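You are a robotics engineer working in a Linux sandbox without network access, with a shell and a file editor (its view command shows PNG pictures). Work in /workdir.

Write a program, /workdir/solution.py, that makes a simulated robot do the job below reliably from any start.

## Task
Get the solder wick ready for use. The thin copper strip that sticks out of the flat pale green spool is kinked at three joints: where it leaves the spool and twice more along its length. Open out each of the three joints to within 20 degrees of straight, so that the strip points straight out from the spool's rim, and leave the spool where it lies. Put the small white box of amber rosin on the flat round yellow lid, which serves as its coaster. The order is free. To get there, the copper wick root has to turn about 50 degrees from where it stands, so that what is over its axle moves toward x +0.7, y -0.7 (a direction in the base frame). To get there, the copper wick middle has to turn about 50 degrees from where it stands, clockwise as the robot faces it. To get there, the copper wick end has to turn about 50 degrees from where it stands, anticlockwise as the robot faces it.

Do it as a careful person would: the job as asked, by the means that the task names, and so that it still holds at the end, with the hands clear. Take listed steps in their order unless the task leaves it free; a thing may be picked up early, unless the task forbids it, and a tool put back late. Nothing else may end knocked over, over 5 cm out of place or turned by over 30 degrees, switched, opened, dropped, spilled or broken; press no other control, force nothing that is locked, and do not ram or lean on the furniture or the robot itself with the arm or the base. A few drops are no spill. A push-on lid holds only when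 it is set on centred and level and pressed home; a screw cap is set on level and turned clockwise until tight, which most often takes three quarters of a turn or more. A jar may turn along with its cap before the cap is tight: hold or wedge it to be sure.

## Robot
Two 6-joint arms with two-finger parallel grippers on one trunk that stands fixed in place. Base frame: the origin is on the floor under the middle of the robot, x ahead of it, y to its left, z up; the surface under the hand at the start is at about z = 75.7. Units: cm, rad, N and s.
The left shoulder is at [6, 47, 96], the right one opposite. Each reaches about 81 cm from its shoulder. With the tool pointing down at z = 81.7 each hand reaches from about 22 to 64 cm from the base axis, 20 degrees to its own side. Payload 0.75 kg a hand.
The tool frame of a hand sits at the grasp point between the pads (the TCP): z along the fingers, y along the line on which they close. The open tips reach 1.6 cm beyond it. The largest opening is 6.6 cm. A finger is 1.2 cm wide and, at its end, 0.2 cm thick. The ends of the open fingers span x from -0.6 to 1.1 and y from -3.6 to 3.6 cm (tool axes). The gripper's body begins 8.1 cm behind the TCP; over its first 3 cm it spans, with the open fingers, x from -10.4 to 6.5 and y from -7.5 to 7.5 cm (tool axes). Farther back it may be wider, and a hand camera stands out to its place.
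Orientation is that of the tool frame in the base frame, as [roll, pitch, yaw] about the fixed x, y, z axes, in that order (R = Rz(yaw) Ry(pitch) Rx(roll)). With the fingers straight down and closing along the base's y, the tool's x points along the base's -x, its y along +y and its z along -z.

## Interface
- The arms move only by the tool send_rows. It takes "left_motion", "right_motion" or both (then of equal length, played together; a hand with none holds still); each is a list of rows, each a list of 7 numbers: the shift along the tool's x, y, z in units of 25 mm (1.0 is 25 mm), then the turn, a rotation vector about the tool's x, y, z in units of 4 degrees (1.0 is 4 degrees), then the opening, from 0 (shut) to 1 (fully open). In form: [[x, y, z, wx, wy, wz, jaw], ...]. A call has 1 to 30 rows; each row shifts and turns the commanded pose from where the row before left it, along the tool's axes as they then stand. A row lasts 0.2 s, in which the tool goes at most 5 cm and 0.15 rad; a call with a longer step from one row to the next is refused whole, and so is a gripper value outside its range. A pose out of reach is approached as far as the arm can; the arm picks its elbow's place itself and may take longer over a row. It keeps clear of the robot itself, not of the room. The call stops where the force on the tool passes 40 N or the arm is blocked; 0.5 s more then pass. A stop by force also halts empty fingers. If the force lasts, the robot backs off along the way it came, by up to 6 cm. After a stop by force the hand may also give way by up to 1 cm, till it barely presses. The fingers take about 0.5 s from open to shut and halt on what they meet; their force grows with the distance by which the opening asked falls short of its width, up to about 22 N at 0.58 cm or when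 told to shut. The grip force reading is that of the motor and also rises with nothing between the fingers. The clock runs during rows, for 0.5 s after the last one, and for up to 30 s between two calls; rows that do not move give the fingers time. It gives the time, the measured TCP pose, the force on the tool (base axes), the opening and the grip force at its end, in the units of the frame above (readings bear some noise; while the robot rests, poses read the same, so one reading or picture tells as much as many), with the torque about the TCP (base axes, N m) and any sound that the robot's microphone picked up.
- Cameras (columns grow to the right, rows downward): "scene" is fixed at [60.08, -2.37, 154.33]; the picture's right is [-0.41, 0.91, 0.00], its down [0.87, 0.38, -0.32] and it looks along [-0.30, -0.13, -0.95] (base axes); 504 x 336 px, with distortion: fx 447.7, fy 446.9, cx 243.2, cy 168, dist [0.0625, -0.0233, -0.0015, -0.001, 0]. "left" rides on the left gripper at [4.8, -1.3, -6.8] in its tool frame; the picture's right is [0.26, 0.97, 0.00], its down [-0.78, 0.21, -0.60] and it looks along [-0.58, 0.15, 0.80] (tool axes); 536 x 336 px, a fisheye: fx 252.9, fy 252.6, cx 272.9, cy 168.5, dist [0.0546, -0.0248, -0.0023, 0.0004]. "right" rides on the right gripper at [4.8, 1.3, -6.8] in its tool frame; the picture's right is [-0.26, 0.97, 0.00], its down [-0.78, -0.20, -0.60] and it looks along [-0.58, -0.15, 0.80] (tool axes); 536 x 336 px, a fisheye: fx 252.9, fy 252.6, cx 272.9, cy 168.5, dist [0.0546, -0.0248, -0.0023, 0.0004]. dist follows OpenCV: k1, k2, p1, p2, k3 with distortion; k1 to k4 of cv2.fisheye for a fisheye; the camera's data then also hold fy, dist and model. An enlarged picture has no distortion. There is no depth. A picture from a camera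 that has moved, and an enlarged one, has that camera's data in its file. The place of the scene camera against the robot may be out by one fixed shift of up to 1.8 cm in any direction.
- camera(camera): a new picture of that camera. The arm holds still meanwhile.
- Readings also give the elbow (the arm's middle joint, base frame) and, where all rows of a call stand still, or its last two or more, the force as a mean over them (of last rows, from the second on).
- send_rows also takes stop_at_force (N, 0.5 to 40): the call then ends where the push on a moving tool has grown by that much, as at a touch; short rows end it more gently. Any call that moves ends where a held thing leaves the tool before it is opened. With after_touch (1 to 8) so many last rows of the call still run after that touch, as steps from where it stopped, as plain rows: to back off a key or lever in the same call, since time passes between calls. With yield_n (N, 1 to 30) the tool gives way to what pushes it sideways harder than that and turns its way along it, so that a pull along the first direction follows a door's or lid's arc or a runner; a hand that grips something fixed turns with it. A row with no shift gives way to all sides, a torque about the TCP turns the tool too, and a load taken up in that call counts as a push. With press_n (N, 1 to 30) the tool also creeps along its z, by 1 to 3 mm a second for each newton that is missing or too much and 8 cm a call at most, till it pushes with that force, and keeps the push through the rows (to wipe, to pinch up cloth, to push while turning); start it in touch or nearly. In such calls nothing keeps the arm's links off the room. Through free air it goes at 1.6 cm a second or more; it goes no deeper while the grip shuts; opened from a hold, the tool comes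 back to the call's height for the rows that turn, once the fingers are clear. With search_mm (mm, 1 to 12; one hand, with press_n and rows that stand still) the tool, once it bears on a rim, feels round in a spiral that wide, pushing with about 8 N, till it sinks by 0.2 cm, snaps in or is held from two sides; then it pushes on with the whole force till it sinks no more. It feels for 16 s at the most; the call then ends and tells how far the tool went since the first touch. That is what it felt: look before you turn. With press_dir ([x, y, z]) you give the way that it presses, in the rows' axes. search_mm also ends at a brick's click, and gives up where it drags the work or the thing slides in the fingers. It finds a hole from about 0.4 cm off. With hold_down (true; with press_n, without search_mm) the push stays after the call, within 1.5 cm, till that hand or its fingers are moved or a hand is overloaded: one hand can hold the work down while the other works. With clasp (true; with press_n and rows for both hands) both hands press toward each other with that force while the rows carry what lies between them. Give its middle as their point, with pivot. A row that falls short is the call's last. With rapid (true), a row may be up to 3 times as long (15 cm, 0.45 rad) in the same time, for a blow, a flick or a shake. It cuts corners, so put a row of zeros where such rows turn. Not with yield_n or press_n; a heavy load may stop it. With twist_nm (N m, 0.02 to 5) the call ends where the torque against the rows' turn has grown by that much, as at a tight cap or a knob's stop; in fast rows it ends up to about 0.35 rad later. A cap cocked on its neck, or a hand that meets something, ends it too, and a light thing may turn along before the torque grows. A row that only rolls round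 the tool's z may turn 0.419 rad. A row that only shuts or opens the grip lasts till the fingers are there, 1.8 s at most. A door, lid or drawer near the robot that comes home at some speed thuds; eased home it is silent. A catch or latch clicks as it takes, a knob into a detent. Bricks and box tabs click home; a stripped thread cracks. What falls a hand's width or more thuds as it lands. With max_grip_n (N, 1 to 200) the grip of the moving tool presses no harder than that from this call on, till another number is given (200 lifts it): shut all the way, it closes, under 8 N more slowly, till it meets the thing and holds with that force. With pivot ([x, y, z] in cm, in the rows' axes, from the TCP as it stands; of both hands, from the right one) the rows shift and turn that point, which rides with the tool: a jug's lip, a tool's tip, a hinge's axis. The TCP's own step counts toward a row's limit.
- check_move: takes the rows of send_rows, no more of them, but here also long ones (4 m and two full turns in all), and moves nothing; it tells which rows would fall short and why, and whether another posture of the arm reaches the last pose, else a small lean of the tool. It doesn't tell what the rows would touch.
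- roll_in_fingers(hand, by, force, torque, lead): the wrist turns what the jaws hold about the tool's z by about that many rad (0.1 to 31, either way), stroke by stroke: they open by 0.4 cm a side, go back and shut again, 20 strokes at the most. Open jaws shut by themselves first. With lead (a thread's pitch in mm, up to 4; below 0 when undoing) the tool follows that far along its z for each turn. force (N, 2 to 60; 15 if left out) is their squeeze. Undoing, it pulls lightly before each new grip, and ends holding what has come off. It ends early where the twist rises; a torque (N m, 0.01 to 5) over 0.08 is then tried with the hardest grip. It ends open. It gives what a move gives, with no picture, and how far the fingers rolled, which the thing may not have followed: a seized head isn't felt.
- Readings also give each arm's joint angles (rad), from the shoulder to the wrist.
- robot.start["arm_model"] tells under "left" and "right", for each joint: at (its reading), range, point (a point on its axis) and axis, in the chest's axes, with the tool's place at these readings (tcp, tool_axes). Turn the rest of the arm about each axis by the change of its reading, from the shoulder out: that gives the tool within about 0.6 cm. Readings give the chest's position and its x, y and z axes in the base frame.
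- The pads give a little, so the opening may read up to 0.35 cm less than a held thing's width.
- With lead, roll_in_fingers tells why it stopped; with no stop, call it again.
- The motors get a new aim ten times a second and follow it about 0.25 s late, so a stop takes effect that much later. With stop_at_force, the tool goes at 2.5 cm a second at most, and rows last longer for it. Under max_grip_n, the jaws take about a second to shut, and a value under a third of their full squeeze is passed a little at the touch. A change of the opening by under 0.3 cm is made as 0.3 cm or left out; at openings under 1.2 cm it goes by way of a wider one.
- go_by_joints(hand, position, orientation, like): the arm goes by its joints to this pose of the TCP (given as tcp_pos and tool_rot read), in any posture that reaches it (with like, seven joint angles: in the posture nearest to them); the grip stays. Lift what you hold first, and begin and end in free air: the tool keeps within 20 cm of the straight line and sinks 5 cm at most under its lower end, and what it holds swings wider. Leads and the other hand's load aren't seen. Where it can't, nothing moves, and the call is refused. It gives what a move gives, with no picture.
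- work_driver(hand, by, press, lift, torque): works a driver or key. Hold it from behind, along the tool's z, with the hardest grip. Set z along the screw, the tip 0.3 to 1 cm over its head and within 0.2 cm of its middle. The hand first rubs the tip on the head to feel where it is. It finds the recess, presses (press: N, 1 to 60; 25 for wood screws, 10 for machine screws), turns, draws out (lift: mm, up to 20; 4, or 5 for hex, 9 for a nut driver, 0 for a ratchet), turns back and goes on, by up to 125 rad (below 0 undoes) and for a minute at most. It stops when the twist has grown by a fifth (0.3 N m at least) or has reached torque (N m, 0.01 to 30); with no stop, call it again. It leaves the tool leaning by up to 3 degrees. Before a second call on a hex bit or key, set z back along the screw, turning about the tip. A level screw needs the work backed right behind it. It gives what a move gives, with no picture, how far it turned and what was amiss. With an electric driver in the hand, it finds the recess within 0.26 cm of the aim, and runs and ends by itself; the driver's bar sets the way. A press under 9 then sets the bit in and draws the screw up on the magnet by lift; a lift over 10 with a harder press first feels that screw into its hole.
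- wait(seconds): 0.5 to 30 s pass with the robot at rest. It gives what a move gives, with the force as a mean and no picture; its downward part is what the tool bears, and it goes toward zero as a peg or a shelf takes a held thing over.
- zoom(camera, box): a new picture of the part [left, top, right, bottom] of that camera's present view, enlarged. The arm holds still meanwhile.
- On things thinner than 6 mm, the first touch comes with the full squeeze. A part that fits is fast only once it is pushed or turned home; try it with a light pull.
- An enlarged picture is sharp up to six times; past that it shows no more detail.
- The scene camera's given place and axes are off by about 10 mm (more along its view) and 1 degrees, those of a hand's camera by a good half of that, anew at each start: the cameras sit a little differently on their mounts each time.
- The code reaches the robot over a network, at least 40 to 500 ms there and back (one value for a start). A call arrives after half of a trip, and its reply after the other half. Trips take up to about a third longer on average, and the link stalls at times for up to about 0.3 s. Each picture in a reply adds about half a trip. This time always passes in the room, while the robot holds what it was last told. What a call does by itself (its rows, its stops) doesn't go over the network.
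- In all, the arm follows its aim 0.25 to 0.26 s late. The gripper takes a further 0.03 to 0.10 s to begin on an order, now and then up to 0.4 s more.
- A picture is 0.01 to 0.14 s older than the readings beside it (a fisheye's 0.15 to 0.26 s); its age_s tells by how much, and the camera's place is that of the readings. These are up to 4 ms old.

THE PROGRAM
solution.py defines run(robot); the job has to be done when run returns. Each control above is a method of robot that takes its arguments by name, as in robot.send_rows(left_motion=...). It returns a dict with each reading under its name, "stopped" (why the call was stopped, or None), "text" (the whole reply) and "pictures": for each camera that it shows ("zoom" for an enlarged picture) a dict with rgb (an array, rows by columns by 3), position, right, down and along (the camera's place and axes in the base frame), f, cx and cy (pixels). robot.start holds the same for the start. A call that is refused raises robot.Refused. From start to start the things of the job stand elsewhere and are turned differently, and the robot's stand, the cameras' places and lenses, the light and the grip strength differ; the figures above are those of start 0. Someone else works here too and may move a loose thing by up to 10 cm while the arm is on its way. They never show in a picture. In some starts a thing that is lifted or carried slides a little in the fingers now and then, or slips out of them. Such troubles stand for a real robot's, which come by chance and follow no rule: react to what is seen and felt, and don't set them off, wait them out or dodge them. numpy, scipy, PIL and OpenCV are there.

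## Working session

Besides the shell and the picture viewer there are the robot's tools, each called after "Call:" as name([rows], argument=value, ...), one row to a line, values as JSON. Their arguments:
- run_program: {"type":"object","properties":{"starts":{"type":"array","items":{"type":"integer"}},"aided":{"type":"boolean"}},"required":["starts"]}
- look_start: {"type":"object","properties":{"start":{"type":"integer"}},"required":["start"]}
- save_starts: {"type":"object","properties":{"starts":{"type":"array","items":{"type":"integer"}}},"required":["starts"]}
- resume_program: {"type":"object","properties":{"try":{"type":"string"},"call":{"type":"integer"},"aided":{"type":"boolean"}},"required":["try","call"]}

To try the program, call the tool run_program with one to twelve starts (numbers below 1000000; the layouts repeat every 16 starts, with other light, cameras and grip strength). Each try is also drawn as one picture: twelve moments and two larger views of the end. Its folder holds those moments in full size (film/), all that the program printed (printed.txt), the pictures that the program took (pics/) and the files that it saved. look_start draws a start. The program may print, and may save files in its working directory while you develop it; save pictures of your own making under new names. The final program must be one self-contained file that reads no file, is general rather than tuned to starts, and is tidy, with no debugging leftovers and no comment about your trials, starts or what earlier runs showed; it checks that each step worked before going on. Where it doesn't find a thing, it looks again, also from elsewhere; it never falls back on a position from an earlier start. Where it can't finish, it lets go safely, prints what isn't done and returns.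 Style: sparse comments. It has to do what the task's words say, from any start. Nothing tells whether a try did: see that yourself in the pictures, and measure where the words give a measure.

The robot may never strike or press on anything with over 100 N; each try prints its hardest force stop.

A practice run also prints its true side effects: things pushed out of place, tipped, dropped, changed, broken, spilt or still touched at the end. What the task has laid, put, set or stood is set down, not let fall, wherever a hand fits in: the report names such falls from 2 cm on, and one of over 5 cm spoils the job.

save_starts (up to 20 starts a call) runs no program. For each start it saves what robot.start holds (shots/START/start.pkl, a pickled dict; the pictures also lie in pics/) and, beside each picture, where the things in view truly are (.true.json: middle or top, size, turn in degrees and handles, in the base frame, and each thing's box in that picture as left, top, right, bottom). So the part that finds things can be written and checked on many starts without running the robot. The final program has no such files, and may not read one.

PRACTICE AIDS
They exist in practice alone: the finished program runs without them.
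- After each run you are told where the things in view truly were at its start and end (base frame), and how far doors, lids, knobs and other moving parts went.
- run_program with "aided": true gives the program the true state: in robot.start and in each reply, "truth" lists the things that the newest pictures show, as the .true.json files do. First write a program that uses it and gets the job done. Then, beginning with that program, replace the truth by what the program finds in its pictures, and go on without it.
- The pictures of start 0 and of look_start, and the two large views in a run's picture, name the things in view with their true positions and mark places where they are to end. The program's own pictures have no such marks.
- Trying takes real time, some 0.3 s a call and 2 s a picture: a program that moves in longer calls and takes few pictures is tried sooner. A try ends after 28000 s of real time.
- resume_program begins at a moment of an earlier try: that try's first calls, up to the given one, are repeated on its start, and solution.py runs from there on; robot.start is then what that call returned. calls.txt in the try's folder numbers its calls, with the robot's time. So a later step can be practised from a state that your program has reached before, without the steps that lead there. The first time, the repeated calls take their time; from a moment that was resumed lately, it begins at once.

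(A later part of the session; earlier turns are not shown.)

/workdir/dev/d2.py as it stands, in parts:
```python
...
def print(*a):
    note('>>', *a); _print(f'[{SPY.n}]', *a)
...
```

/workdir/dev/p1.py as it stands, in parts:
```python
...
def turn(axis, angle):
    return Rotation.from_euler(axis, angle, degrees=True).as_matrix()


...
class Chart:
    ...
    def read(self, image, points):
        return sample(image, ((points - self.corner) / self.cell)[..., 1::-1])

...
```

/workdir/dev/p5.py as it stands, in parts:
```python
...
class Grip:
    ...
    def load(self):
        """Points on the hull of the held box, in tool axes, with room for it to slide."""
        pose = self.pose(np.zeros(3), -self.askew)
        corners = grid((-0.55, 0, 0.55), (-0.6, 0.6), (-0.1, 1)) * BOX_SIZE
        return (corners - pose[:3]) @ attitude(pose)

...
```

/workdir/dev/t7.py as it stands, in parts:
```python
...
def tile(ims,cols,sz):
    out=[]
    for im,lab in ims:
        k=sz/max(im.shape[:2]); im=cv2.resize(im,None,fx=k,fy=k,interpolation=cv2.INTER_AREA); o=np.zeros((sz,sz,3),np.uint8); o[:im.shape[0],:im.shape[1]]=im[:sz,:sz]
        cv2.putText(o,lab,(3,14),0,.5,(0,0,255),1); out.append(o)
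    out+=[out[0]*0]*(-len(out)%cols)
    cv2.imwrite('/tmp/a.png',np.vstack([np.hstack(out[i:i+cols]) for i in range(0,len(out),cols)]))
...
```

Call:
run_program(starts=[111,118,119,120,121,122,123,124,125,126])

```text
start 111: the program ran to its end; ended at 185 s after 146 calls; force stops 0; side effects: none; picture: runs/022_start111/film.png
truly, at the start (base frame, cm): copper wick root middle [43.5, 6.7, 75.9], turned to 49.9 degrees (shut -60.0, open 60.0); copper wick middle middle [44.4, 5.8, 76.5], turned to -50.0 degrees (shut -60.0, open 60.0); copper wick end middle [45.3, 4.8, 77.2], turned to 50.0 degrees (shut -60.0, open 60.0); rosin box middle [52.6, 7.8, 76.1], turned -156.0 degrees; flux tub lid middle [49.7, 15.0, 75.4], turned -90.0 degrees; flux paste tub middle [37.8, -15.3, 77.8], turned -9.0 degrees; speakers drawer middle [64.0, 21.3, 86.1], slid to 0.0 (shut 0.0, open 9.5); cameras drawer middle [64.0, 28.0, 86.1], slid to 0.0 (shut 0.0, open 9.5); solder wick spool middle [42.0, 9.0, 75.4], turned -90.0 degrees; motors drawer middle [64.0, 14.6, 86.1], slid to 0.0 (shut 0.0, open 9.5); shields drawer middle [64.0, 21.3, 81.4], slid to 0.0 (shut 0.0, open 9.5); dust blower middle [36.8, -24.7, 78.8]; chips drawer middle [64.0, 28.0, 81.4], slid to 0.0 (shut 0.0, open 9.5); trays drawer middle [64.0, 14.6, 81.4], slid to 0.0 (shut 0.0, open 9.5); parts cabinet middle [64.9, 18.0, 82.2], turned -90.0 degrees; ports drawer middle [64.0, 7.9, 86.1], slid to 0.0 (shut 0.0, open 9.5)
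truly, at the end (base frame, cm): copper wick root middle [43.8, 6.5, 75.2], turned to -9.1 degrees (shut -60.0, open 60.0); copper wick middle middle [45.0, 5.4, 75.0], turned to 8.4 degrees (shut -60.0, open 60.0); copper wick end middle [46.1, 4.2, 75.0], turned to 0.5 degrees (shut -60.0, open 60.0); rosin box middle [49.4, 15.0, 77.0], turned -176.0 degrees; flux tub lid middle [49.8, 14.8, 75.4], turned -90.0 degrees; microscope head middle [36.2, -30.0, 104.8], slid to -0.0 (shut -2.0, open 2.0); dust blower middle [36.8, -24.7, 78.8]; flux paste tub middle [37.8, -15.3, 77.8], turned -9.0 degrees; soldering iron middle [27.1, -44.5, 76.4], turned 180.0 degrees; solder paste jar middle [36.6, -38.0, 77.5], turned 10.0 degrees; grey chip middle [39.6, -34.2, 76.1], turned -94.0 degrees; solder wick spool middle [42.0, 8.9, 75.4], turned -88.0 degrees; green chip middle [40.8, -35.6, 76.1], turned -94.0 degrees; phone main board middle [34.4, -48.8, 77.3], turned -64.0 degrees; paste jar lid middle [43.5, -38.1, 76.4], turned -90.0 degrees; board holder middle [36.0, -47.7, 76.9], turned -64.0 degrees
truly, parts that move: copper wick root turns from -60 (shut) to 60 (open) degrees: 49.9 at the start, -10.1 to 49.9 on the way, -9.1 at the end; copper wick middle turns from -60 (shut) to 60 (open) degrees: -50 at the start, -52.7 to 10.5 on the way, 8.4 at the end; copper wick end turns from -60 (shut) to 60 (open) degrees: 50 at the start, 0.5 to 50 on the way, 0.5 at the end; speakers drawer slides from 0 (shut) to 95 (open) mm: 0 at the start, 0 to 0 on the way, 0 at the end; cameras drawer slides from 0 (shut) to 95 (open) mm: 0 at the start, 0 to 0 on the way, 0 at the end; motors drawer slides from 0 (shut) to 95 (open) mm: 0 at the start, 0 to 0 on the way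, 0 at the end; shields drawer slides from 0 (shut) to 95 (open) mm: 0 at the start, 0 to 0 on the way, 0 at the end; chips drawer slides from 0 (shut) to 95 (open) mm: 0 at the start, 0 to 0 on the way, 0 at the end
[146] The strip is straight and the box stands on the lid.

start 118: the program ran to its end; ended at 222 s after 166 calls; force stops 0; side effects: none; picture: runs/022_start118/film.png
truly, at the start (base frame, cm): rosin box middle [49.6, -9.1, 76.1], turned -59.0 degrees; flux tub lid middle [54.0, 4.2, 75.4], turned -90.0 degrees; microscope head middle [36.2, -45.0, 104.8], slid to -0.0 (shut -2.0, open 2.0); flux paste tub middle [40.6, -31.9, 77.8], turned -145.0 degrees; dust blower middle [36.8, -39.7, 78.8]; solder wick spool middle [42.0, -6.0, 75.4], turned -90.0 degrees; battery cell pack middle [53.0, -34.3, 78.2], turned -90.0 degrees; microscope cord middle [58.3, -36.9, 85.1]; heat tape roll middle [51.9, -34.5, 77.0], turned -90.0 degrees; focus knob middle [46.1, -52.6, 96.5], turned to -0.2 degrees (shut -300.0, open 300.0); speakers drawer middle [68.3, 10.5, 86.1], slid to 0.0 (shut 0.0, open 9.5); motors drawer middle [68.3, 3.8, 86.1], slid to 0.0 (shut 0.0, open 9.5); cameras drawer middle [68.3, 17.2, 86.1], slid to 0.0 (shut 0.0, open 9.5); grey chip middle [39.6, -49.2, 76.1], turned -94.0 degrees; ports drawer middle [68.3, -2.9, 86.1], slid to 0.0 (shut 0.0, open 9.5); shields drawer middle [68.3, 10.5, 81.4], slid to 0.0 (shut 0.0, open 9.5)
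truly, at the end (base frame, cm): rosin box middle [54.2, 4.0, 77.0], turned -18.0 degrees; flux tub lid middle [53.9, 4.1, 75.4], turned -90.0 degrees; microscope head middle [36.2, -45.0, 104.8], slid to -0.0 (shut -2.0, open 2.0); flux paste tub middle [40.6, -31.9, 77.8], turned -145.0 degrees; dust blower middle [36.8, -39.7, 78.8]; ring light switch middle [42.9, -41.2, 102.3], turned to 44.0 degrees (shut 0.0, open 44.0); solder wick spool middle [41.6, -6.2, 75.4], turned -95.0 degrees
truly, parts that move: microscope head slides from -20 (shut) to 20 (open) mm: -0 at the start, -0 to -0 on the way, -0 at the end; focus knob turns from -300 (shut) to 300 (open) degrees: -0.2 at the start, -0.2 to -0.2 on the way, -0.2 at the end; speakers drawer slides from 0 (shut) to 95 (open) mm: 0 at the start, 0 to 0 on the way, 0 at the end; motors drawer slides from 0 (shut) to 95 (open) mm: 0 at the start, 0 to 0 on the way, 0 at the end; cameras drawer slides from 0 (shut) to 95 (open) mm: 0 at the start, 0 to 0 on the way, 0 at the end; ports drawer slides from 0 (shut) to 95 (open) mm: 0 at the start, 0 to 0 on the way, 0 at the end; shields drawer slides from 0 (shut) to 95 (open) mm: 0 at the start, 0 to 0 on the way, 0 at the end; trays drawer slides from 0 (shut) to 95 (open) mm: 0 at the start, 0 to 0 on the way, 0 at the end
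[166] The strip is straight and the box stands on the lid.

start 119: the program ran to its end; ended at 193 s after 165 calls; force stops 0; side effects: none; picture: runs/022_start119/film.png
truly, at the start (base frame, cm): copper wick middle middle [44.4, -9.2, 76.5], turned to -50.0 degrees (shut -60.0, open 60.0); rosin box middle [53.2, -21.9, 76.1], turned 33.0 degrees; flux tub lid middle [50.9, 0.0, 75.4], turned -90.0 degrees; microscope head middle [36.2, -45.0, 104.8], slid to -0.0 (shut -2.0, open 2.0); microscope cord middle [58.3, -36.9, 85.1]; flux paste tub middle [41.5, -30.7, 77.8], turned -74.0 degrees; battery cell pack middle [53.0, -34.3, 78.2], turned -90.0 degrees; focus knob middle [46.1, -52.6, 96.5], turned to -0.2 degrees (shut -300.0, open 300.0); heat tape roll middle [51.9, -34.5, 77.0], turned -90.0 degrees; dust blower middle [36.8, -39.7, 78.8]; solder wick spool middle [42.0, -6.0, 75.4], turned -90.0 degrees; grey chip middle [39.6, -49.2, 76.1], turned -94.0 degrees; green chip middle [40.8, -50.6, 76.1], turned -94.0 degrees; paste jar lid middle [43.5, -53.1, 76.4], turned -90.0 degrees; solder paste jar middle [36.6, -53.0, 77.5], turned 10.0 degrees; glue tube middle [47.2, -56.5, 77.2], turned 174.0 degrees
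truly, at the end (base frame, cm): rosin box middle [51.1, 0.2, 77.0], turned 100.0 degrees; flux tub lid middle [51.2, 0.3, 75.4], turned -90.0 degrees; microscope head middle [36.2, -45.0, 104.8], slid to -0.0 (shut -2.0, open 2.0); dust blower middle [36.8, -39.7, 78.8]; flux paste tub middle [41.5, -30.7, 77.8], turned -74.0 degrees; solder wick spool middle [42.0, -6.2, 75.4], turned -94.0 degrees
truly, parts that move: copper wick middle turns from -60 (shut) to 60 (open) degrees: -50 at the start, -58.2 to 10.4 on the way, 8.1 at the end; microscope head slides from -20 (shut) to 20 (open) mm: -0 at the start, -0 to -0 on the way, -0 at the end; focus knob turns from -300 (shut) to 300 (open) degrees: -0.2 at the start, -0.2 to -0.2 on the way, -0.2 at the end; copper wick root turns from -60 (shut) to 60 (open) degrees: 49.9 at the start, -9.7 to 49.9 on the way, -8.9 at the end; copper wick end turns from -60 (shut) to 60 (open) degrees: 50 at the start, 0.7 to 50 on the way, 0.7 at the end; ports drawer slides from 0 (shut) to 95 (open) mm: 0 at the start, 0 to 0 on the way, 0 at the end; motors drawer slides from 0 (shut) to 95 (open) mm: 0 at the start, 0 to 0 on the way, 0 at the end; keys drawer slides from 0 (shut) to 95 (open) mm: 0 at the start, 0 to 0 on the way, 0 at the end
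[165] The strip is straight and the box stands on the lid.

start 120: the program ran to its end; ended at 207 s after 151 calls; force stops 0; side effects: none; picture: runs/022_start120/film.png
truly, at the start (base frame, cm): rosin box middle [56.8, -9.5, 76.1], turned 110.0 degrees; flux tub lid middle [54.0, -1.1, 75.4], turned -90.0 degrees; microscope head middle [36.2, -50.0, 104.8], slid to -0.0 (shut -2.0, open 2.0); flux paste tub middle [41.3, -35.0, 77.8], turned -57.0 degrees; dust blower middle [36.8, -44.6, 78.8]; microscope cord middle [58.3, -41.9, 85.1]; battery cell pack middle [53.0, -39.3, 78.2], turned -90.0 degrees; focus knob middle [46.1, -57.6, 96.5], turned to -0.2 degrees (shut -300.0, open 300.0); heat tape roll middle [51.9, -39.5, 77.0], turned -90.0 degrees; solder wick spool middle [42.0, -11.0, 75.4], turned -90.0 degrees; grey chip middle [39.6, -54.2, 76.1], turned -94.0 degrees; green chip middle [40.8, -55.6, 76.1], turned -94.0 degrees; solder paste jar middle [36.6, -58.0, 77.5], turned 10.0 degrees; paste jar lid middle [43.5, -58.1, 76.4], turned -90.0 degrees; speakers drawer middle [68.3, 5.3, 86.1], slid to 0.0 (shut 0.0, open 9.5); motors drawer middle [68.3, -1.4, 86.1], slid to 0.0 (shut 0.0, open 9.5)
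truly, at the end (base frame, cm): rosin box middle [54.3, -1.1, 77.0], turned 117.0 degrees; flux tub lid middle [54.1, -1.0, 75.4], turned -90.0 degrees; solder wick spool middle [41.6, -11.7, 75.4], turned -92.0 degrees; flux paste tub middle [41.3, -35.0, 77.8], turned -57.0 degrees; microscope head middle [36.2, -50.0, 104.8], slid to -0.0 (shut -2.0, open 2.0); dust blower middle [36.8, -44.6, 78.8]
truly, parts that move: microscope head slides from -20 (shut) to 20 (open) mm: -0 at the start, -0 to -0 on the way, -0 at the end; focus knob turns from -300 (shut) to 300 (open) degrees: -0.2 at the start, -0.2 to -0.2 on the way, -0.2 at the end; speakers drawer slides from 0 (shut) to 95 (open) mm: 0 at the start, 0 to 0 on the way, 0 at the end; motors drawer slides from 0 (shut) to 95 (open) mm: 0 at the start, 0 to 0 on the way, 0 at the end; cameras drawer slides from 0 (shut) to 95 (open) mm: 0 at the start, 0 to 0 on the way, 0 at the end; ports drawer slides from 0 (shut) to 95 (open) mm: 0 at the start, 0 to 0 on the way, 0 at the end; shields drawer slides from 0 (shut) to 95 (open) mm: 0 at the start, 0 to 0 on the way, 0 at the end; trays drawer slides from 0 (shut) to 95 (open) mm: 0 at the start, 0 to 0 on the way, 0 at the end
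[151] The strip is straight and the box stands on the lid.

start 121: the program ran to its end; ended at 204 s after 158 calls; force stops 0; side effects: none; picture: runs/022_start121/film.png
truly, at the start (base frame, cm): rosin box middle [49.7, 2.0, 76.1], turned -106.0 degrees; flux tub lid middle [51.0, 10.0, 75.4], turned -90.0 degrees; flux paste tub middle [36.5, -20.2, 77.8], turned 138.0 degrees; microscope head middle [36.2, -35.0, 104.8], slid to -0.0 (shut -2.0, open 2.0); dust blower middle [36.8, -29.7, 78.8]; battery cell pack middle [53.0, -24.3, 78.2], turned -90.0 degrees; heat tape roll middle [51.9, -24.5, 77.0], turned -90.0 degrees; solder wick spool middle [42.0, 4.0, 75.4], turned -90.0 degrees; focus knob middle [46.1, -42.6, 96.5], turned to -0.2 degrees (shut -300.0, open 300.0); microscope cord middle [58.3, -26.9, 85.1]; grey chip middle [39.6, -39.2, 76.1], turned -94.0 degrees; green chip middle [40.8, -40.6, 76.1], turned -94.0 degrees; solder paste jar middle [36.6, -43.0, 77.5], turned 10.0 degrees; speakers drawer middle [65.3, 16.3, 86.1], slid to 0.0 (shut 0.0, open 9.5); cameras drawer middle [65.3, 23.0, 86.1], slid to 0.0 (shut 0.0, open 9.5); motors drawer middle [65.3, 9.6, 86.1], slid to 0.0 (shut 0.0, open 9.5)
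truly, at the end (base frame, cm): rosin box middle [50.9, 9.9, 77.0], turned -88.0 degrees; flux tub lid middle [51.1, 10.0, 75.4], turned -90.0 degrees; zoom knob middle [32.2, -37.3, 99.7], turned to 0.0 degrees (shut 0.0, open 270.0); microscope head middle [36.2, -35.0, 104.8], slid to -0.0 (shut -2.0, open 2.0); ring light thumbscrew middle [33.8, -39.3, 97.1], turned to -0.0 degrees (shut 0.0, open 360.0); flux paste tub middle [36.5, -20.2, 77.8], turned 138.0 degrees; dust blower middle [36.8, -29.7, 78.8]; solder wick spool middle [41.8, 4.3, 75.4], turned -89.0 degrees; solder paste jar middle [36.6, -43.0, 77.5], turned 10.0 degrees; grey chip middle [39.6, -39.2, 76.1], turned -94.0 degrees; soldering iron middle [27.1, -49.5, 76.4], turned 180.0 degrees; green chip middle [40.8, -40.6, 76.1], turned -94.0 degrees
truly, parts that move: microscope head slides from -20 (shut) to 20 (open) mm: -0 at the start, -0 to -0 on the way, -0 at the end; focus knob turns from -300 (shut) to 300 (open) degrees: -0.2 at the start, -0.2 to -0.2 on the way, -0.2 at the end; speakers drawer slides from 0 (shut) to 95 (open) mm: 0 at the start, 0 to 0 on the way, 0 at the end; cameras drawer slides from 0 (shut) to 95 (open) mm: 0 at the start, 0 to 0 on the way, 0 at the end; motors drawer slides from 0 (shut) to 95 (open) mm: 0 at the start, 0 to 0 on the way, 0 at the end; shields drawer slides from 0 (shut) to 95 (open) mm: 0 at the start, 0 to 0 on the way, 0 at the end; chips drawer slides from 0 (shut) to 95 (open) mm: 0 at the start, 0 to 0 on the way, 0 at the end; ports drawer slides from 0 (shut) to 95 (open) mm: 0 at the start, 0 to 0 on the way, 0 at the end
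[158] The strip is straight and the box stands on the lid.

start 122: the program ran to its end; ended at 367 s after 257 calls; force stops 2, the hardest at 40 N; side effects: none; picture: runs/022_start122/film.png
truly, at the start (base frame, cm): rosin box middle [49.8, -20.0, 76.1], turned 146.0 degrees; flux tub lid middle [59.0, 3.4, 75.4], turned -90.0 degrees; microscope head middle [41.2, -45.0, 104.8], slid to -0.0 (shut -2.0, open 2.0); zoom knob middle [37.2, -47.3, 99.7], turned to 0.0 degrees (shut 0.0, open 270.0); flux paste tub middle [42.3, -31.0, 77.8], turned 67.0 degrees; solder wick spool middle [47.0, -6.0, 75.4], turned -90.0 degrees; dust blower middle [41.8, -39.7, 78.8]; battery cell pack middle [58.0, -34.4, 78.2], turned -90.0 degrees; heat tape roll middle [56.9, -34.5, 77.0], turned -90.0 degrees; microscope cord middle [63.3, -36.9, 85.1]; speakers drawer middle [73.3, 9.7, 86.1], slid to 0.0 (shut 0.0, open 9.5); motors drawer middle [73.3, 3.0, 86.1], slid to 0.0 (shut 0.0, open 9.5); grey chip middle [44.6, -49.2, 76.1], turned -94.0 degrees; cameras drawer middle [73.3, 16.4, 86.1], slid to 0.0 (shut 0.0, open 9.5); ports drawer middle [73.3, -3.7, 86.1], slid to 0.0 (shut 0.0, open 9.5); shields drawer middle [73.3, 9.7, 81.4], slid to 0.0 (shut 0.0, open 9.5)
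truly, at the end (base frame, cm): rosin box middle [58.5, 3.1, 77.0], turned 143.0 degrees; flux tub lid middle [58.7, 3.0, 75.4], turned -90.0 degrees; zoom knob middle [37.2, -47.3, 99.7], turned to 0.0 degrees (shut 0.0, open 270.0); flux paste tub middle [42.3, -31.0, 77.8], turned 67.0 degrees; microscope head middle [41.2, -45.0, 104.8], slid to -0.0 (shut -2.0, open 2.0); ring light thumbscrew middle [38.8, -49.3, 97.1], turned to -0.0 degrees (shut 0.0, open 360.0); dust blower middle [41.8, -39.7, 78.8]; ring light switch middle [47.9, -41.2, 102.3], turned to 44.0 degrees (shut 0.0, open 44.0); solder wick spool middle [46.9, -6.3, 75.4], turned -88.0 degrees
truly, parts that move: microscope head slides from -20 (shut) to 20 (open) mm: -0 at the start, -0 to -0 on the way, -0 at the end; zoom knob turns from 0 (shut) to 270 (open) degrees: 0 at the start, 0 to 0 on the way, 0 at the end; speakers drawer slides from 0 (shut) to 95 (open) mm: 0 at the start, 0 to 0 on the way, 0 at the end; motors drawer slides from 0 (shut) to 95 (open) mm: 0 at the start, 0 to 0 on the way, 0 at the end; cameras drawer slides from 0 (shut) to 95 (open) mm: 0 at the start, 0 to 0 on the way, 0 at the end; ports drawer slides from 0 (shut) to 95 (open) mm: 0 at the start, 0 to 0 on the way, 0 at the end; shields drawer slides from 0 (shut) to 95 (open) mm: 0 at the start, 0 to 0 on the way, 0 at the end; ring light switch turns from 0 (shut) to 44 (open) degrees: 44 at the start, 44 to 44 on the way, 44 at the end
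[23] Looking again: the right hand fell short: stopped in row 2 (right hand): the force on the tool passed its limit at 40 N (the readings are from after the stop); the commanded pose is now the measured one
[26] Looking again: the right hand fell short: stopped in row 2 (right hand): the force on the tool passed its limit at 40 N (the readings are from after the stop); the commanded pose is now the measured one
[124] Looking again: the right camera lost the box
[257] The strip is straight and the box stands on the lid.

start 123: the program ran to its end; ended at 417 s after 303 calls; force stops 0; side effects: none; picture: runs/022_start123/film.png
truly, at the start (base frame, cm): copper wick middle middle [44.4, -9.2, 76.5], turned to -50.0 degrees (shut -60.0, open 60.0); copper wick end middle [45.3, -10.2, 77.2], turned to 50.0 degrees (shut -60.0, open 60.0); rosin box middle [53.5, -9.7, 76.1], turned -71.0 degrees; flux tub lid middle [54.0, 3.5, 75.4], turned -90.0 degrees; flux paste tub middle [42.6, -32.2, 77.8], turned -82.0 degrees; microscope cord middle [58.3, -36.9, 85.1]; battery cell pack middle [53.0, -34.3, 78.2], turned -90.0 degrees; heat tape roll middle [51.9, -34.5, 77.0], turned -90.0 degrees; dust blower middle [36.8, -39.6, 78.8]; microscope head middle [36.2, -45.0, 104.8], slid to -0.0 (shut -2.0, open 2.0); solder wick spool middle [42.0, -6.0, 75.4], turned -90.0 degrees; microscope plug middle [72.5, -27.5, 79.2], turned -90.0 degrees; grey chip middle [39.6, -49.2, 76.1], turned -94.0 degrees; ports drawer middle [68.3, -3.5, 86.1], slid to 0.0 (shut 0.0, open 9.5); green chip middle [40.8, -50.6, 76.1], turned -94.0 degrees; keys drawer middle [68.3, -3.5, 81.4], slid to 0.0 (shut 0.0, open 9.5)
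truly, at the end (base frame, cm): rosin box middle [54.6, 4.0, 77.0], turned 43.0 degrees; flux tub lid middle [54.3, 3.5, 75.4], turned -90.0 degrees; microscope head middle [36.2, -45.0, 104.8], slid to -0.0 (shut -2.0, open 2.0); dust blower middle [36.8, -39.6, 78.8]; flux paste tub middle [42.6, -32.2, 77.8], turned -82.0 degrees; solder wick spool middle [42.1, -6.4, 75.4], turned -95.0 degrees
truly, parts that move: copper wick middle turns from -60 (shut) to 60 (open) degrees: -50 at the start, -52.8 to 12.6 on the way, 9.6 at the end; copper wick end turns from -60 (shut) to 60 (open) degrees: 50 at the start, 0.4 to 50 on the way, 0.8 at the end; microscope head slides from -20 (shut) to 20 (open) mm: -0 at the start, -0 to -0 on the way, -0 at the end; ports drawer slides from 0 (shut) to 95 (open) mm: 0 at the start, 0 to 0 on the way, 0 at the end; keys drawer slides from 0 (shut) to 95 (open) mm: 0 at the start, 0 to 0 on the way, 0 at the end; motors drawer slides from 0 (shut) to 95 (open) mm: 0 at the start, 0 to 0 on the way, 0 at the end; speakers drawer slides from 0 (shut) to 95 (open) mm: 0 at the start, 0 to 0 on the way, 0 at the end; cameras drawer slides from 0 (shut) to 95 (open) mm: 0 at the start, 0 to 0 on the way, 0 at the end
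[142] Looking again: the strip is still kinked by 61 degrees
[182] Looking again: the fingers did not close on the box
[207] Looking again: the fingers did not close on the box
[233] Looking again: the fingers did not close on the box
[303] The strip is straight and the box stands on the lid.

start 124: the program ran to its end; ended at 161 s after 135 calls; force stops 0; side effects: none; picture: runs/022_start124/film.png
truly, at the start (base frame, cm): copper wick middle middle [44.4, -14.2, 76.5], turned to -50.0 degrees (shut -60.0, open 60.0); rosin box middle [42.5, -17.6, 76.1], turned -67.0 degrees; flux tub lid middle [51.1, -5.0, 75.4], turned -90.0 degrees; microscope head middle [36.2, -50.0, 104.8], slid to -0.0 (shut -2.0, open 2.0); flux paste tub middle [34.6, -36.1, 77.8], turned -6.0 degrees; dust blower middle [36.8, -44.7, 78.8]; microscope cord middle [58.3, -41.9, 85.1]; focus knob middle [46.1, -57.6, 96.5], turned to -0.2 degrees (shut -300.0, open 300.0); battery cell pack middle [53.0, -39.3, 78.2], turned -90.0 degrees; heat tape roll middle [51.9, -39.5, 77.0], turned -90.0 degrees; solder wick spool middle [42.0, -11.0, 75.4], turned -90.0 degrees; grey chip middle [39.6, -54.2, 76.1], turned -94.0 degrees; green chip middle [40.8, -55.6, 76.1], turned -94.0 degrees; cameras drawer middle [65.4, 8.0, 86.1], slid to 0.0 (shut 0.0, open 9.5); speakers drawer middle [65.4, 1.3, 86.1], slid to 0.0 (shut 0.0, open 9.5); solder paste jar middle [36.6, -58.0, 77.5], turned 10.0 degrees
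truly, at the end (base frame, cm): rosin box middle [51.1, -5.3, 77.0], turned -1.0 degrees; flux tub lid middle [51.2, -5.2, 75.4], turned -90.0 degrees; flux paste tub middle [34.6, -36.1, 77.8], turned -6.0 degrees; solder wick spool middle [41.6, -11.0, 75.4], turned -91.0 degrees; microscope head middle [36.2, -50.0, 104.8], slid to -0.0 (shut -2.0, open 2.0); dust blower middle [36.8, -44.7, 78.8]; ring light switch middle [42.9, -46.2, 102.3], turned to 44.0 degrees (shut 0.0, open 44.0)
truly, parts that move: copper wick middle turns from -60 (shut) to 60 (open) degrees: -50 at the start, -50.7 to 10.3 on the way, 7 at the end; microscope head slides from -20 (shut) to 20 (open) mm: -0 at the start, -0 to -0 on the way, -0 at the end; focus knob turns from -300 (shut) to 300 (open) degrees: -0.2 at the start, -0.2 to -0.2 on the way, -0.2 at the end; cameras drawer slides from 0 (shut) to 95 (open) mm: 0 at the start, 0 to 0 on the way, 0 at the end; speakers drawer slides from 0 (shut) to 95 (open) mm: 0 at the start, 0 to 0 on the way, 0 at the end; ports drawer slides from 0 (shut) to 95 (open) mm: 0 at the start, 0 to 0 on the way, 0 at the end; copper wick root turns from -60 (shut) to 60 (open) degrees: 49.9 at the start, -10.2 to 49.9 on the way, -8.3 at the end; copper wick end turns from -60 (shut) to 60 (open) degrees: 50 at the start, 1.4 to 50 on the way, 1.4 at the end
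[135] The strip is straight and the box stands on the lid.

start 125: the program ran to its end; ended at 356 s after 254 calls; force stops 0; side effects: none; picture: runs/022_start125/film.png
truly, at the start (base frame, cm): rosin box middle [57.0, -14.3, 76.1], turned -171.0 degrees; flux tub lid middle [56.0, 5.0, 75.4], turned -90.0 degrees; ring light switch middle [48.0, -36.1, 102.3], turned to 44.0 degrees (shut 0.0, open 44.0); microscope head middle [41.2, -40.0, 104.8], slid to -0.0 (shut -2.0, open 2.0); zoom knob middle [37.2, -42.3, 99.7], turned to 0.0 degrees (shut 0.0, open 270.0); flux paste tub middle [41.4, -25.8, 77.8], turned 23.0 degrees; dust blower middle [41.8, -34.6, 78.8]; battery cell pack middle [58.0, -29.3, 78.2], turned -90.0 degrees; microscope cord middle [63.3, -31.9, 85.1]; heat tape roll middle [56.9, -29.5, 77.0], turned -90.0 degrees; solder wick spool middle [47.0, -1.0, 75.4], turned -90.0 degrees; grey chip middle [44.6, -44.2, 76.1], turned -94.0 degrees; green chip middle [45.8, -45.6, 76.1], turned -94.0 degrees; solder paste jar middle [41.6, -48.0, 77.5], turned 10.0 degrees; paste jar lid middle [48.5, -48.1, 76.4], turned -90.0 degrees; glue tube middle [52.2, -51.5, 77.2], turned 174.0 degrees
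truly, at the end (base frame, cm): rosin box middle [56.1, 4.9, 77.0], turned 175.0 degrees; flux tub lid middle [56.2, 4.9, 75.4], turned -90.0 degrees; zoom knob middle [37.2, -42.3, 99.7], turned to 0.0 degrees (shut 0.0, open 270.0); flux paste tub middle [41.4, -25.8, 77.8], turned 23.0 degrees; microscope head middle [41.2, -40.0, 104.8], slid to -0.0 (shut -2.0, open 2.0); dust blower middle [41.8, -34.6, 78.8]; ring light switch middle [48.0, -36.1, 102.3], turned to 44.0 degrees (shut 0.0, open 44.0)
truly, parts that move: ring light switch turns from 0 (shut) to 44 (open) degrees: 44 at the start, 44 to 44 on the way, 44 at the end; microscope head slides from -20 (shut) to 20 (open) mm: -0 at the start, -0 to -0 on the way, -0 at the end; zoom knob turns from 0 (shut) to 270 (open) degrees: 0 at the start, 0 to 0 on the way, 0 at the end; copper wick root turns from -60 (shut) to 60 (open) degrees: 49.9 at the start, -8.8 to 49.9 on the way, -6.5 at the end; copper wick middle turns from -60 (shut) to 60 (open) degrees: -50 at the start, -51.2 to 7.8 on the way, 3.4 at the end; copper wick end turns from -60 (shut) to 60 (open) degrees: 50 at the start, 4.4 to 50 on the way, 4.4 at the end; ports drawer slides from 0 (shut) to 95 (open) mm: 0 at the start, 0 to 0 on the way, 0 at the end; keys drawer slides from 0 (shut) to 95 (open) mm: 0 at the start, 0 to 0 on the way, 0 at the end
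[108] Looking again: the right camera lost the box
[123] Looking again: the right camera lost the box
[254] The strip is straight and the box stands on the lid.

start 126: the program ran to its end; ended at 209 s after 161 calls; force stops 0; side effects: none; picture: runs/022_start126/film.png
truly, at the start (base frame, cm): copper wick end middle [45.3, -0.2, 77.2], turned to 50.0 degrees (shut -60.0, open 60.0); rosin box middle [48.2, 4.0, 76.1], turned 21.0 degrees; flux tub lid middle [57.8, 10.0, 75.4], turned -90.0 degrees; ring light switch middle [42.9, -31.2, 102.3], turned to 44.0 degrees (shut 0.0, open 44.0); microscope head middle [36.2, -35.0, 104.8], slid to -0.0 (shut -2.0, open 2.0); zoom knob middle [32.2, -37.3, 99.7], turned to 0.0 degrees (shut 0.0, open 270.0); solder wick spool middle [42.0, 4.0, 75.4], turned -90.0 degrees; flux paste tub middle [42.1, -22.3, 77.8], turned -83.0 degrees; dust blower middle [36.8, -29.7, 78.8]; microscope cord middle [58.3, -26.9, 85.1]; battery cell pack middle [53.0, -24.3, 78.2], turned -90.0 degrees; heat tape roll middle [51.9, -24.5, 77.0], turned -90.0 degrees; cameras drawer middle [72.1, 23.0, 86.1], slid to 0.0 (shut 0.0, open 9.5); speakers drawer middle [72.1, 16.3, 86.1], slid to 0.0 (shut 0.0, open 9.5); chips drawer middle [72.1, 23.0, 81.4], slid to 0.0 (shut 0.0, open 9.5); motors drawer middle [72.1, 9.6, 86.1], slid to 0.0 (shut 0.0, open 9.5)
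truly, at the end (base frame, cm): copper wick end middle [45.6, -0.8, 75.0], turned to 1.3 degrees (shut -60.0, open 60.0); rosin box middle [58.1, 9.9, 77.0], turned 8.0 degrees; flux tub lid middle [58.0, 9.8, 75.4], turned -90.0 degrees; microscope head middle [36.2, -35.0, 104.8], slid to -0.0 (shut -2.0, open 2.0); ring light switch middle [42.9, -31.2, 102.3], turned to 44.0 degrees (shut 0.0, open 44.0); dust blower middle [36.8, -29.7, 78.8]; flux paste tub middle [42.1, -22.3, 77.8], turned -83.0 degrees; solder paste jar middle [36.6, -43.0, 77.5], turned 10.0 degrees; solder wick spool middle [41.8, 4.1, 75.4], turned -91.0 degrees; grey chip middle [39.6, -39.2, 76.1], turned -94.0 degrees; soldering iron middle [27.1, -49.5, 76.4], turned 180.0 degrees; green chip middle [40.8, -40.6, 76.1], turned -94.0 degrees
truly, parts that move: copper wick end turns from -60 (shut) to 60 (open) degrees: 50 at the start, 1.3 to 50 on the way, 1.3 at the end; ring light switch turns from 0 (shut) to 44 (open) degrees: 44 at the start, 44 to 44 on the way, 44 at the end; microscope head slides from -20 (shut) to 20 (open) mm: -0 at the start, -0 to -0 on the way, -0 at the end; zoom knob turns from 0 (shut) to 270 (open) degrees: 0 at the start, 0 to 0 on the way, 0 at the end; cameras drawer slides from 0 (shut) to 95 (open) mm: 0 at the start, 0 to 0 on the way, 0 at the end; speakers drawer slides from 0 (shut) to 95 (open) mm: 0 at the start, 0 to 0 on the way, 0 at the end; chips drawer slides from 0 (shut) to 95 (open) mm: 0 at the start, 0 to 0 on the way, 0 at the end; motors drawer slides from 0 (shut) to 95 (open) mm: 0 at the start, 0 to 0 on the way, 0 at the end
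[161] The strip is straight and the box stands on the lid.
```

```bash
cd /workdir/dev; python3 rs.py 022; grep -v scene ../runs/022_start123/trace.txt | cut -c1-150; grep "box scene" ../runs/022_start123/trace.txt
```

```text
022_start111 spool 0.1/0 lid 0.2 off 0.5 kinks [-10.  14.  -7.] looks 4 touch 4 align [1.3 0.1 0.5] F 29 spare 4.53 NONE 0
022_start118 spool 0.4/-6 lid 0.1 off 0.3 kinks [-10.  10.  -0.] looks 4 touch 4 align [1.7 0.8 1.8 0.4] F 33 spare 4.23 NONE 0
022_start119 spool 0.2/-5 lid 0.4 off 0.1 kinks [-8.  5.  2.] looks 4 touch 4 align [0.9 0.9 0.7] F 30 spare 5.04 NONE 0
022_start120 spool 0.8/-3 lid 0.1 off 0.2 kinks [-10.  10.  -0.] looks 4 touch 4 align [0.8 0.2 1. ] F 33 spare 4.59 NONE 0
022_start121 spool 0.3/1 lid 0.1 off 0.3 kinks [-10.  13.  -6.] looks 5 touch 4 align [1.4 0.4 0.5] F 26 spare 7.29 NONE 0
022_start122 spool 0.3/2 lid 0.5 off 0.2 kinks [-10.  10.   0.] looks 5 touch 5 align [1.4 0.6 1.2 1.  1.4 0.5] F 39 spare 1.37 NONE 2
022_start123 spool 0.4/-5 lid 0.4 off 0.4 kinks [-10.  10.  -0.] looks 8 touch 7 align [1.9 0.4 0.  0.7 0.  0.1 0. ] F 36 spare 2.84 NONE 0
022_start124 spool 0.4/-1 lid 0.2 off 0.2 kinks [-9.  8.  1.] looks 3 touch 3 align [1.5 1.4 1.6] F 26 spare 6.95 NONE 0
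022_start125 spool 0.2/4 lid 0.2 off 0.1 kinks [-10.  10.   0.] looks 6 touch 5 align [2.3 0.3 1.9 1.1 2.2 1.8 1.3] F 32 spare 5.05 NONE 2
022_start126 spool 0.2/-1 lid 0.3 off 0.2 kinks [-10.  10.  -0.] looks 6 touch 4 align [1.5 0.6 0.8] F 32 spare 4.17 NONE 0
 11 sight 3 spool hand [ 1.61 -0.93  0.27] -1 0.92 [ 52. -57.  57.] 
 11 align right [ 1.61 -0.93  0.27] [ 1.61 -0.93  0.27]
 12 choose 0.47 right [ 90.  -5. -12.]
 14 sight 4 spool hand [ 0.33 -0.14 -0.19] -1 0.61 [ 50. -56.  84.] 
 14 align right [ 0.33 -0.14 -0.19] [ 1.94 -1.07  0.08]
 19 sight 5 spool hand [ 0.02  0.02 -0.08] 0 0.96 [ 44. -65.  57.] 
 24 glide [ 0.08 -0.11 -0.12]
 34 touch_down [ 0.28  0.09 -0.34] lag 0.45 F [-13.9, -15.4, 4.3] w 0.00
 40 sight 6 spool hand [ 0.07  0.05 -0.01] -2 0.98 [ 25. -62.  37.] 
 45 glide [ 0.01  0.12 -0.08]
 55 touch_down [-0.    0.05 -0.35] lag 0.55 F [6.9, 9.6, 5.2] w 0.00
 61 sight 7 spool hand [-0.06 -0.21  0.  ] -3 0.98 [  4. -18.  55.] 
 67 glide [0.01 0.04 0.17]
 75 touch_down [ 0.05  0.04 -0.3 ] lag 0.75 F [-13.4, -15.0, 5.2] w 0.00
 81 sight 8 spool hand [ 0.02 -0.13  0.03] -1 0.97 [  4. -18.  56.] 
 86 glide [0.08 0.12 0.26]
 94 touch_down [ 0.13  0.11 -0.35] lag 0.65 F [-3.8, -5.1, 6.2] w 0.00
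100 sight 9 spool hand [ 0.09  0.06 -0.05] 0 0.97 [-6.  2. 45.] 
105 glide [0.04 0.05 0.16]
115 touch_down [ 0.11  0.18 -0.31] lag 0.28 F [-10.7, -10.9, 3.6] w 0.00
121 sight 10 spool hand [ 0.01 -0.04  0.02] -2 0.96 [ 42. -63.  27.] 
126 glide [0.13 0.1  0.18]
136 touch_down [-0.04  0.08 -0.35] lag 0.75 F [-14.3, -14.8, 5.8] w 0.00
142 sight 11 spool hand [-0.08 -0.13  0.04] 0 0.97 [ 38. -61.  27.] 
142 >> Looking again: the strip is still kinked by 61 degrees
150 choose 0.47 right [ 90.  -5. -12.]
152 sight 15 spool hand [ 0.02 -0.01 -0.  ] 0 0.95 [-10.  10.   0.] 
152 align right [ 0.02 -0.01 -0.  ] [ 1.97 -1.08  0.08]
156 sight 16 spool hand [ 0.01  0.01 -0.07] 0 0.96 [-10.  10.  -0.] 
164 choose 3.72 right 2.00 0 50 36 [51.61  4.55 75.9 ]
166 sight 20 box hand [ 0.58 -0.4   0.13] 0
166 align right [ 0.58 -0.4   0.13] [ 2.54 -1.48  0.22]
171 sight 21 box hand [-0.06 -0.08 -0.08] 0
174 sight 22 box hand [ 0.03 -0.03 -0.04] 0
180 glide [-0.09  0.08 -0.05]
181 grasp 4.75 [0.04 0.16 0.  ]
182 >> Looking again: the fingers did not close on the box
190 choose 3.81 right 2.00 0 50 36 [51.61  4.55 75.9 ]
192 sight 26 box hand [-0.02  0.01  0.02] 0
192 align right [-0.02  0.01  0.02] [ 2.52 -1.47  0.24]
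197 sight 27 box hand [-0.04 -0.08 -0.12] 0
200 sight 28 box hand [-0.01 -0.03  0.  ] 0
205 glide [-0.07  0.09 -0.02]
206 grasp 4.77 [0.08 0.19 0.02]
207 >> Looking again: the fingers did not close on the box
215 choose 3.79 right 2.00 0 50 36 [51.61  4.55 75.9 ]
217 sight 32 box hand [ 0.05  0.01 -0.01] 0
217 align right [ 0.05  0.01 -0.01] [ 2.57 -1.46  0.23]
222 sight 33 box hand [-0.04 -0.06 -0.07] 0
225 sight 34 box hand [-0.05 -0.02 -0.03] 0
231 glide [-0.15  0.07 -0.09]
232 grasp 4.80 [ 0.05  0.17 -0.06]
233 >> Looking again: the fingers did not close on the box
241 choose 3.83 right 2.00 0 50 36 [51.61  4.56 75.9 ]
243 sight 38 box hand [-0.    0.02  0.01] 0
243 align right [-0.    0.02  0.01] [ 2.56 -1.44  0.24]
248 sight 39 box hand [-0.04 -0.06 -0.1 ] 0
252 sight 40 box hand [-0.04 -0.03  0.01] 0
257 glide [-0.22 -0.08 -0.11]
258 grasp 1.98 [-0.08 -0.06 -0.03]
278 sight 41 lid hand [-0.01  0.57  0.09] 0
289 touch_down [0.01 0.07 0.13] lag 0.11 F [-20.8, -23.7, 4.1] w 1.95
303 >> The strip is straight and the box stands on the lid.
303 max force 292 [23.6 26.7 -7.6] spare 2.84
  6 sight 2 box scene [51.25 -8.11 75.  ] -70
150 sight 14 box scene [51.25 -8.1  75.  ] -70
164 sight 19 box scene [51.25 -8.11 75.  ] -70
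190 sight 25 box scene [51.35 -7.86 75.  ] -68
215 sight 31 box scene [51.5  -7.64 75.  ] -67
241 sight 37 box scene [51.65 -7.43 75.  ] -66
303 sight 44 box scene [52.12  5.03 75.9 ] 43
```

```bash
cd /workdir/dev; python3 - <<'E'
from t21 import *
for d in sorted(glob.glob('/workdir/runs/02[02]_start*')):
    L=pickle.load(open(d+'/log.pkl','rb')); out=[]
    for l in L:
        if l['name']=='spool' and l['pivot'] is not None and l['doubt']<1 and l['result']:
            r=l['result']; c=(l['at']-r['at'])@turn('z',r['yaw'])-(4.6,-.56,0); out.append('%.0f°:%.2f'%(np.degrees(np.arctan2(c[1],c[2])),r['clarity']))
    print(d.split('/')[-1],[t.split('[')[1][:-1] for t in open(d+'/trace.txt').read().splitlines() if 'choose' in t][0],*out)
L=pickle.load(open('/workdir/runs/022_start123/log.pkl','rb')); M=pickle.load(open('/workdir/runs/022_start125/log.pkl','rb'))
tile([(L[i]['pic']['rgb'][:,:,::-1].copy(),str(i)) for i in (5,9,10,16)]+[(M[i]['pic']['rgb'][:,:,::-1].copy(),str(i)) for i in (4,5,6,7)],4,330)
E
```

```text
020_start112 90.  0.  0. -14°:0.92 -15°:0.95 -14°:0.95 -13°:0.95
020_start113 102.   0.  -6. -15°:0.89 -16°:0.95 -16°:0.95 -15°:0.95
020_start114 -90.   0.  24. 14°:0.91 13°:0.89 13°:0.92 13°:0.94
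020_start115 102.  10. -18. -25°:0.93 -24°:0.95 -26°:0.82 -20°:0.96 -25°:0.77 -21°:0.95
020_start116 90.  0.  0. -11°:0.89 -11°:0.93 -12°:0.95 -11°:0.95
020_start117 102.   5.  -6. -18°:0.93 -17°:0.95
022_start111 -90.   0.   6. 13°:0.92 13°:0.95 13°:0.97 13°:0.95
022_start118  90.   0. -12. -12°:0.95 -10°:0.98 -11°:0.96 -10°:0.96
022_start119  90.   0. -12. -12°:0.95 -12°:0.98 -12°:0.96 -12°:0.96
022_start120 90.  0.  0. -15°:0.92 -12°:0.96 -12°:0.96 -13°:0.97
022_start121 -90.   0.  18. 14°:0.94 14°:0.94 14°:0.85 8°:0.97 14°:0.94
022_start122 90.  0. -6. -14°:0.93 -22°:0.93 -21°:0.96 -22°:0.94 -21°:0.96
022_start123  90.  -5. -12. -6°:0.96 -6°:0.98 -5°:0.98 -5°:0.97 -6°:0.97 -5°:0.96 -5°:0.97 -6°:0.96
022_start124 90.  5. -6. -17°:0.94 -15°:0.94 -16°:0.95
022_start125 102.  10. -24. -25°:0.95 -25°:0.94 -24°:0.82 -20°:0.95 -25°:0.56 -21°:0.93
022_start126 -90.   0.  18. 14°:0.93 13°:0.84 7°:0.81 14°:0.90 14°:0.95 13°:0.93
```

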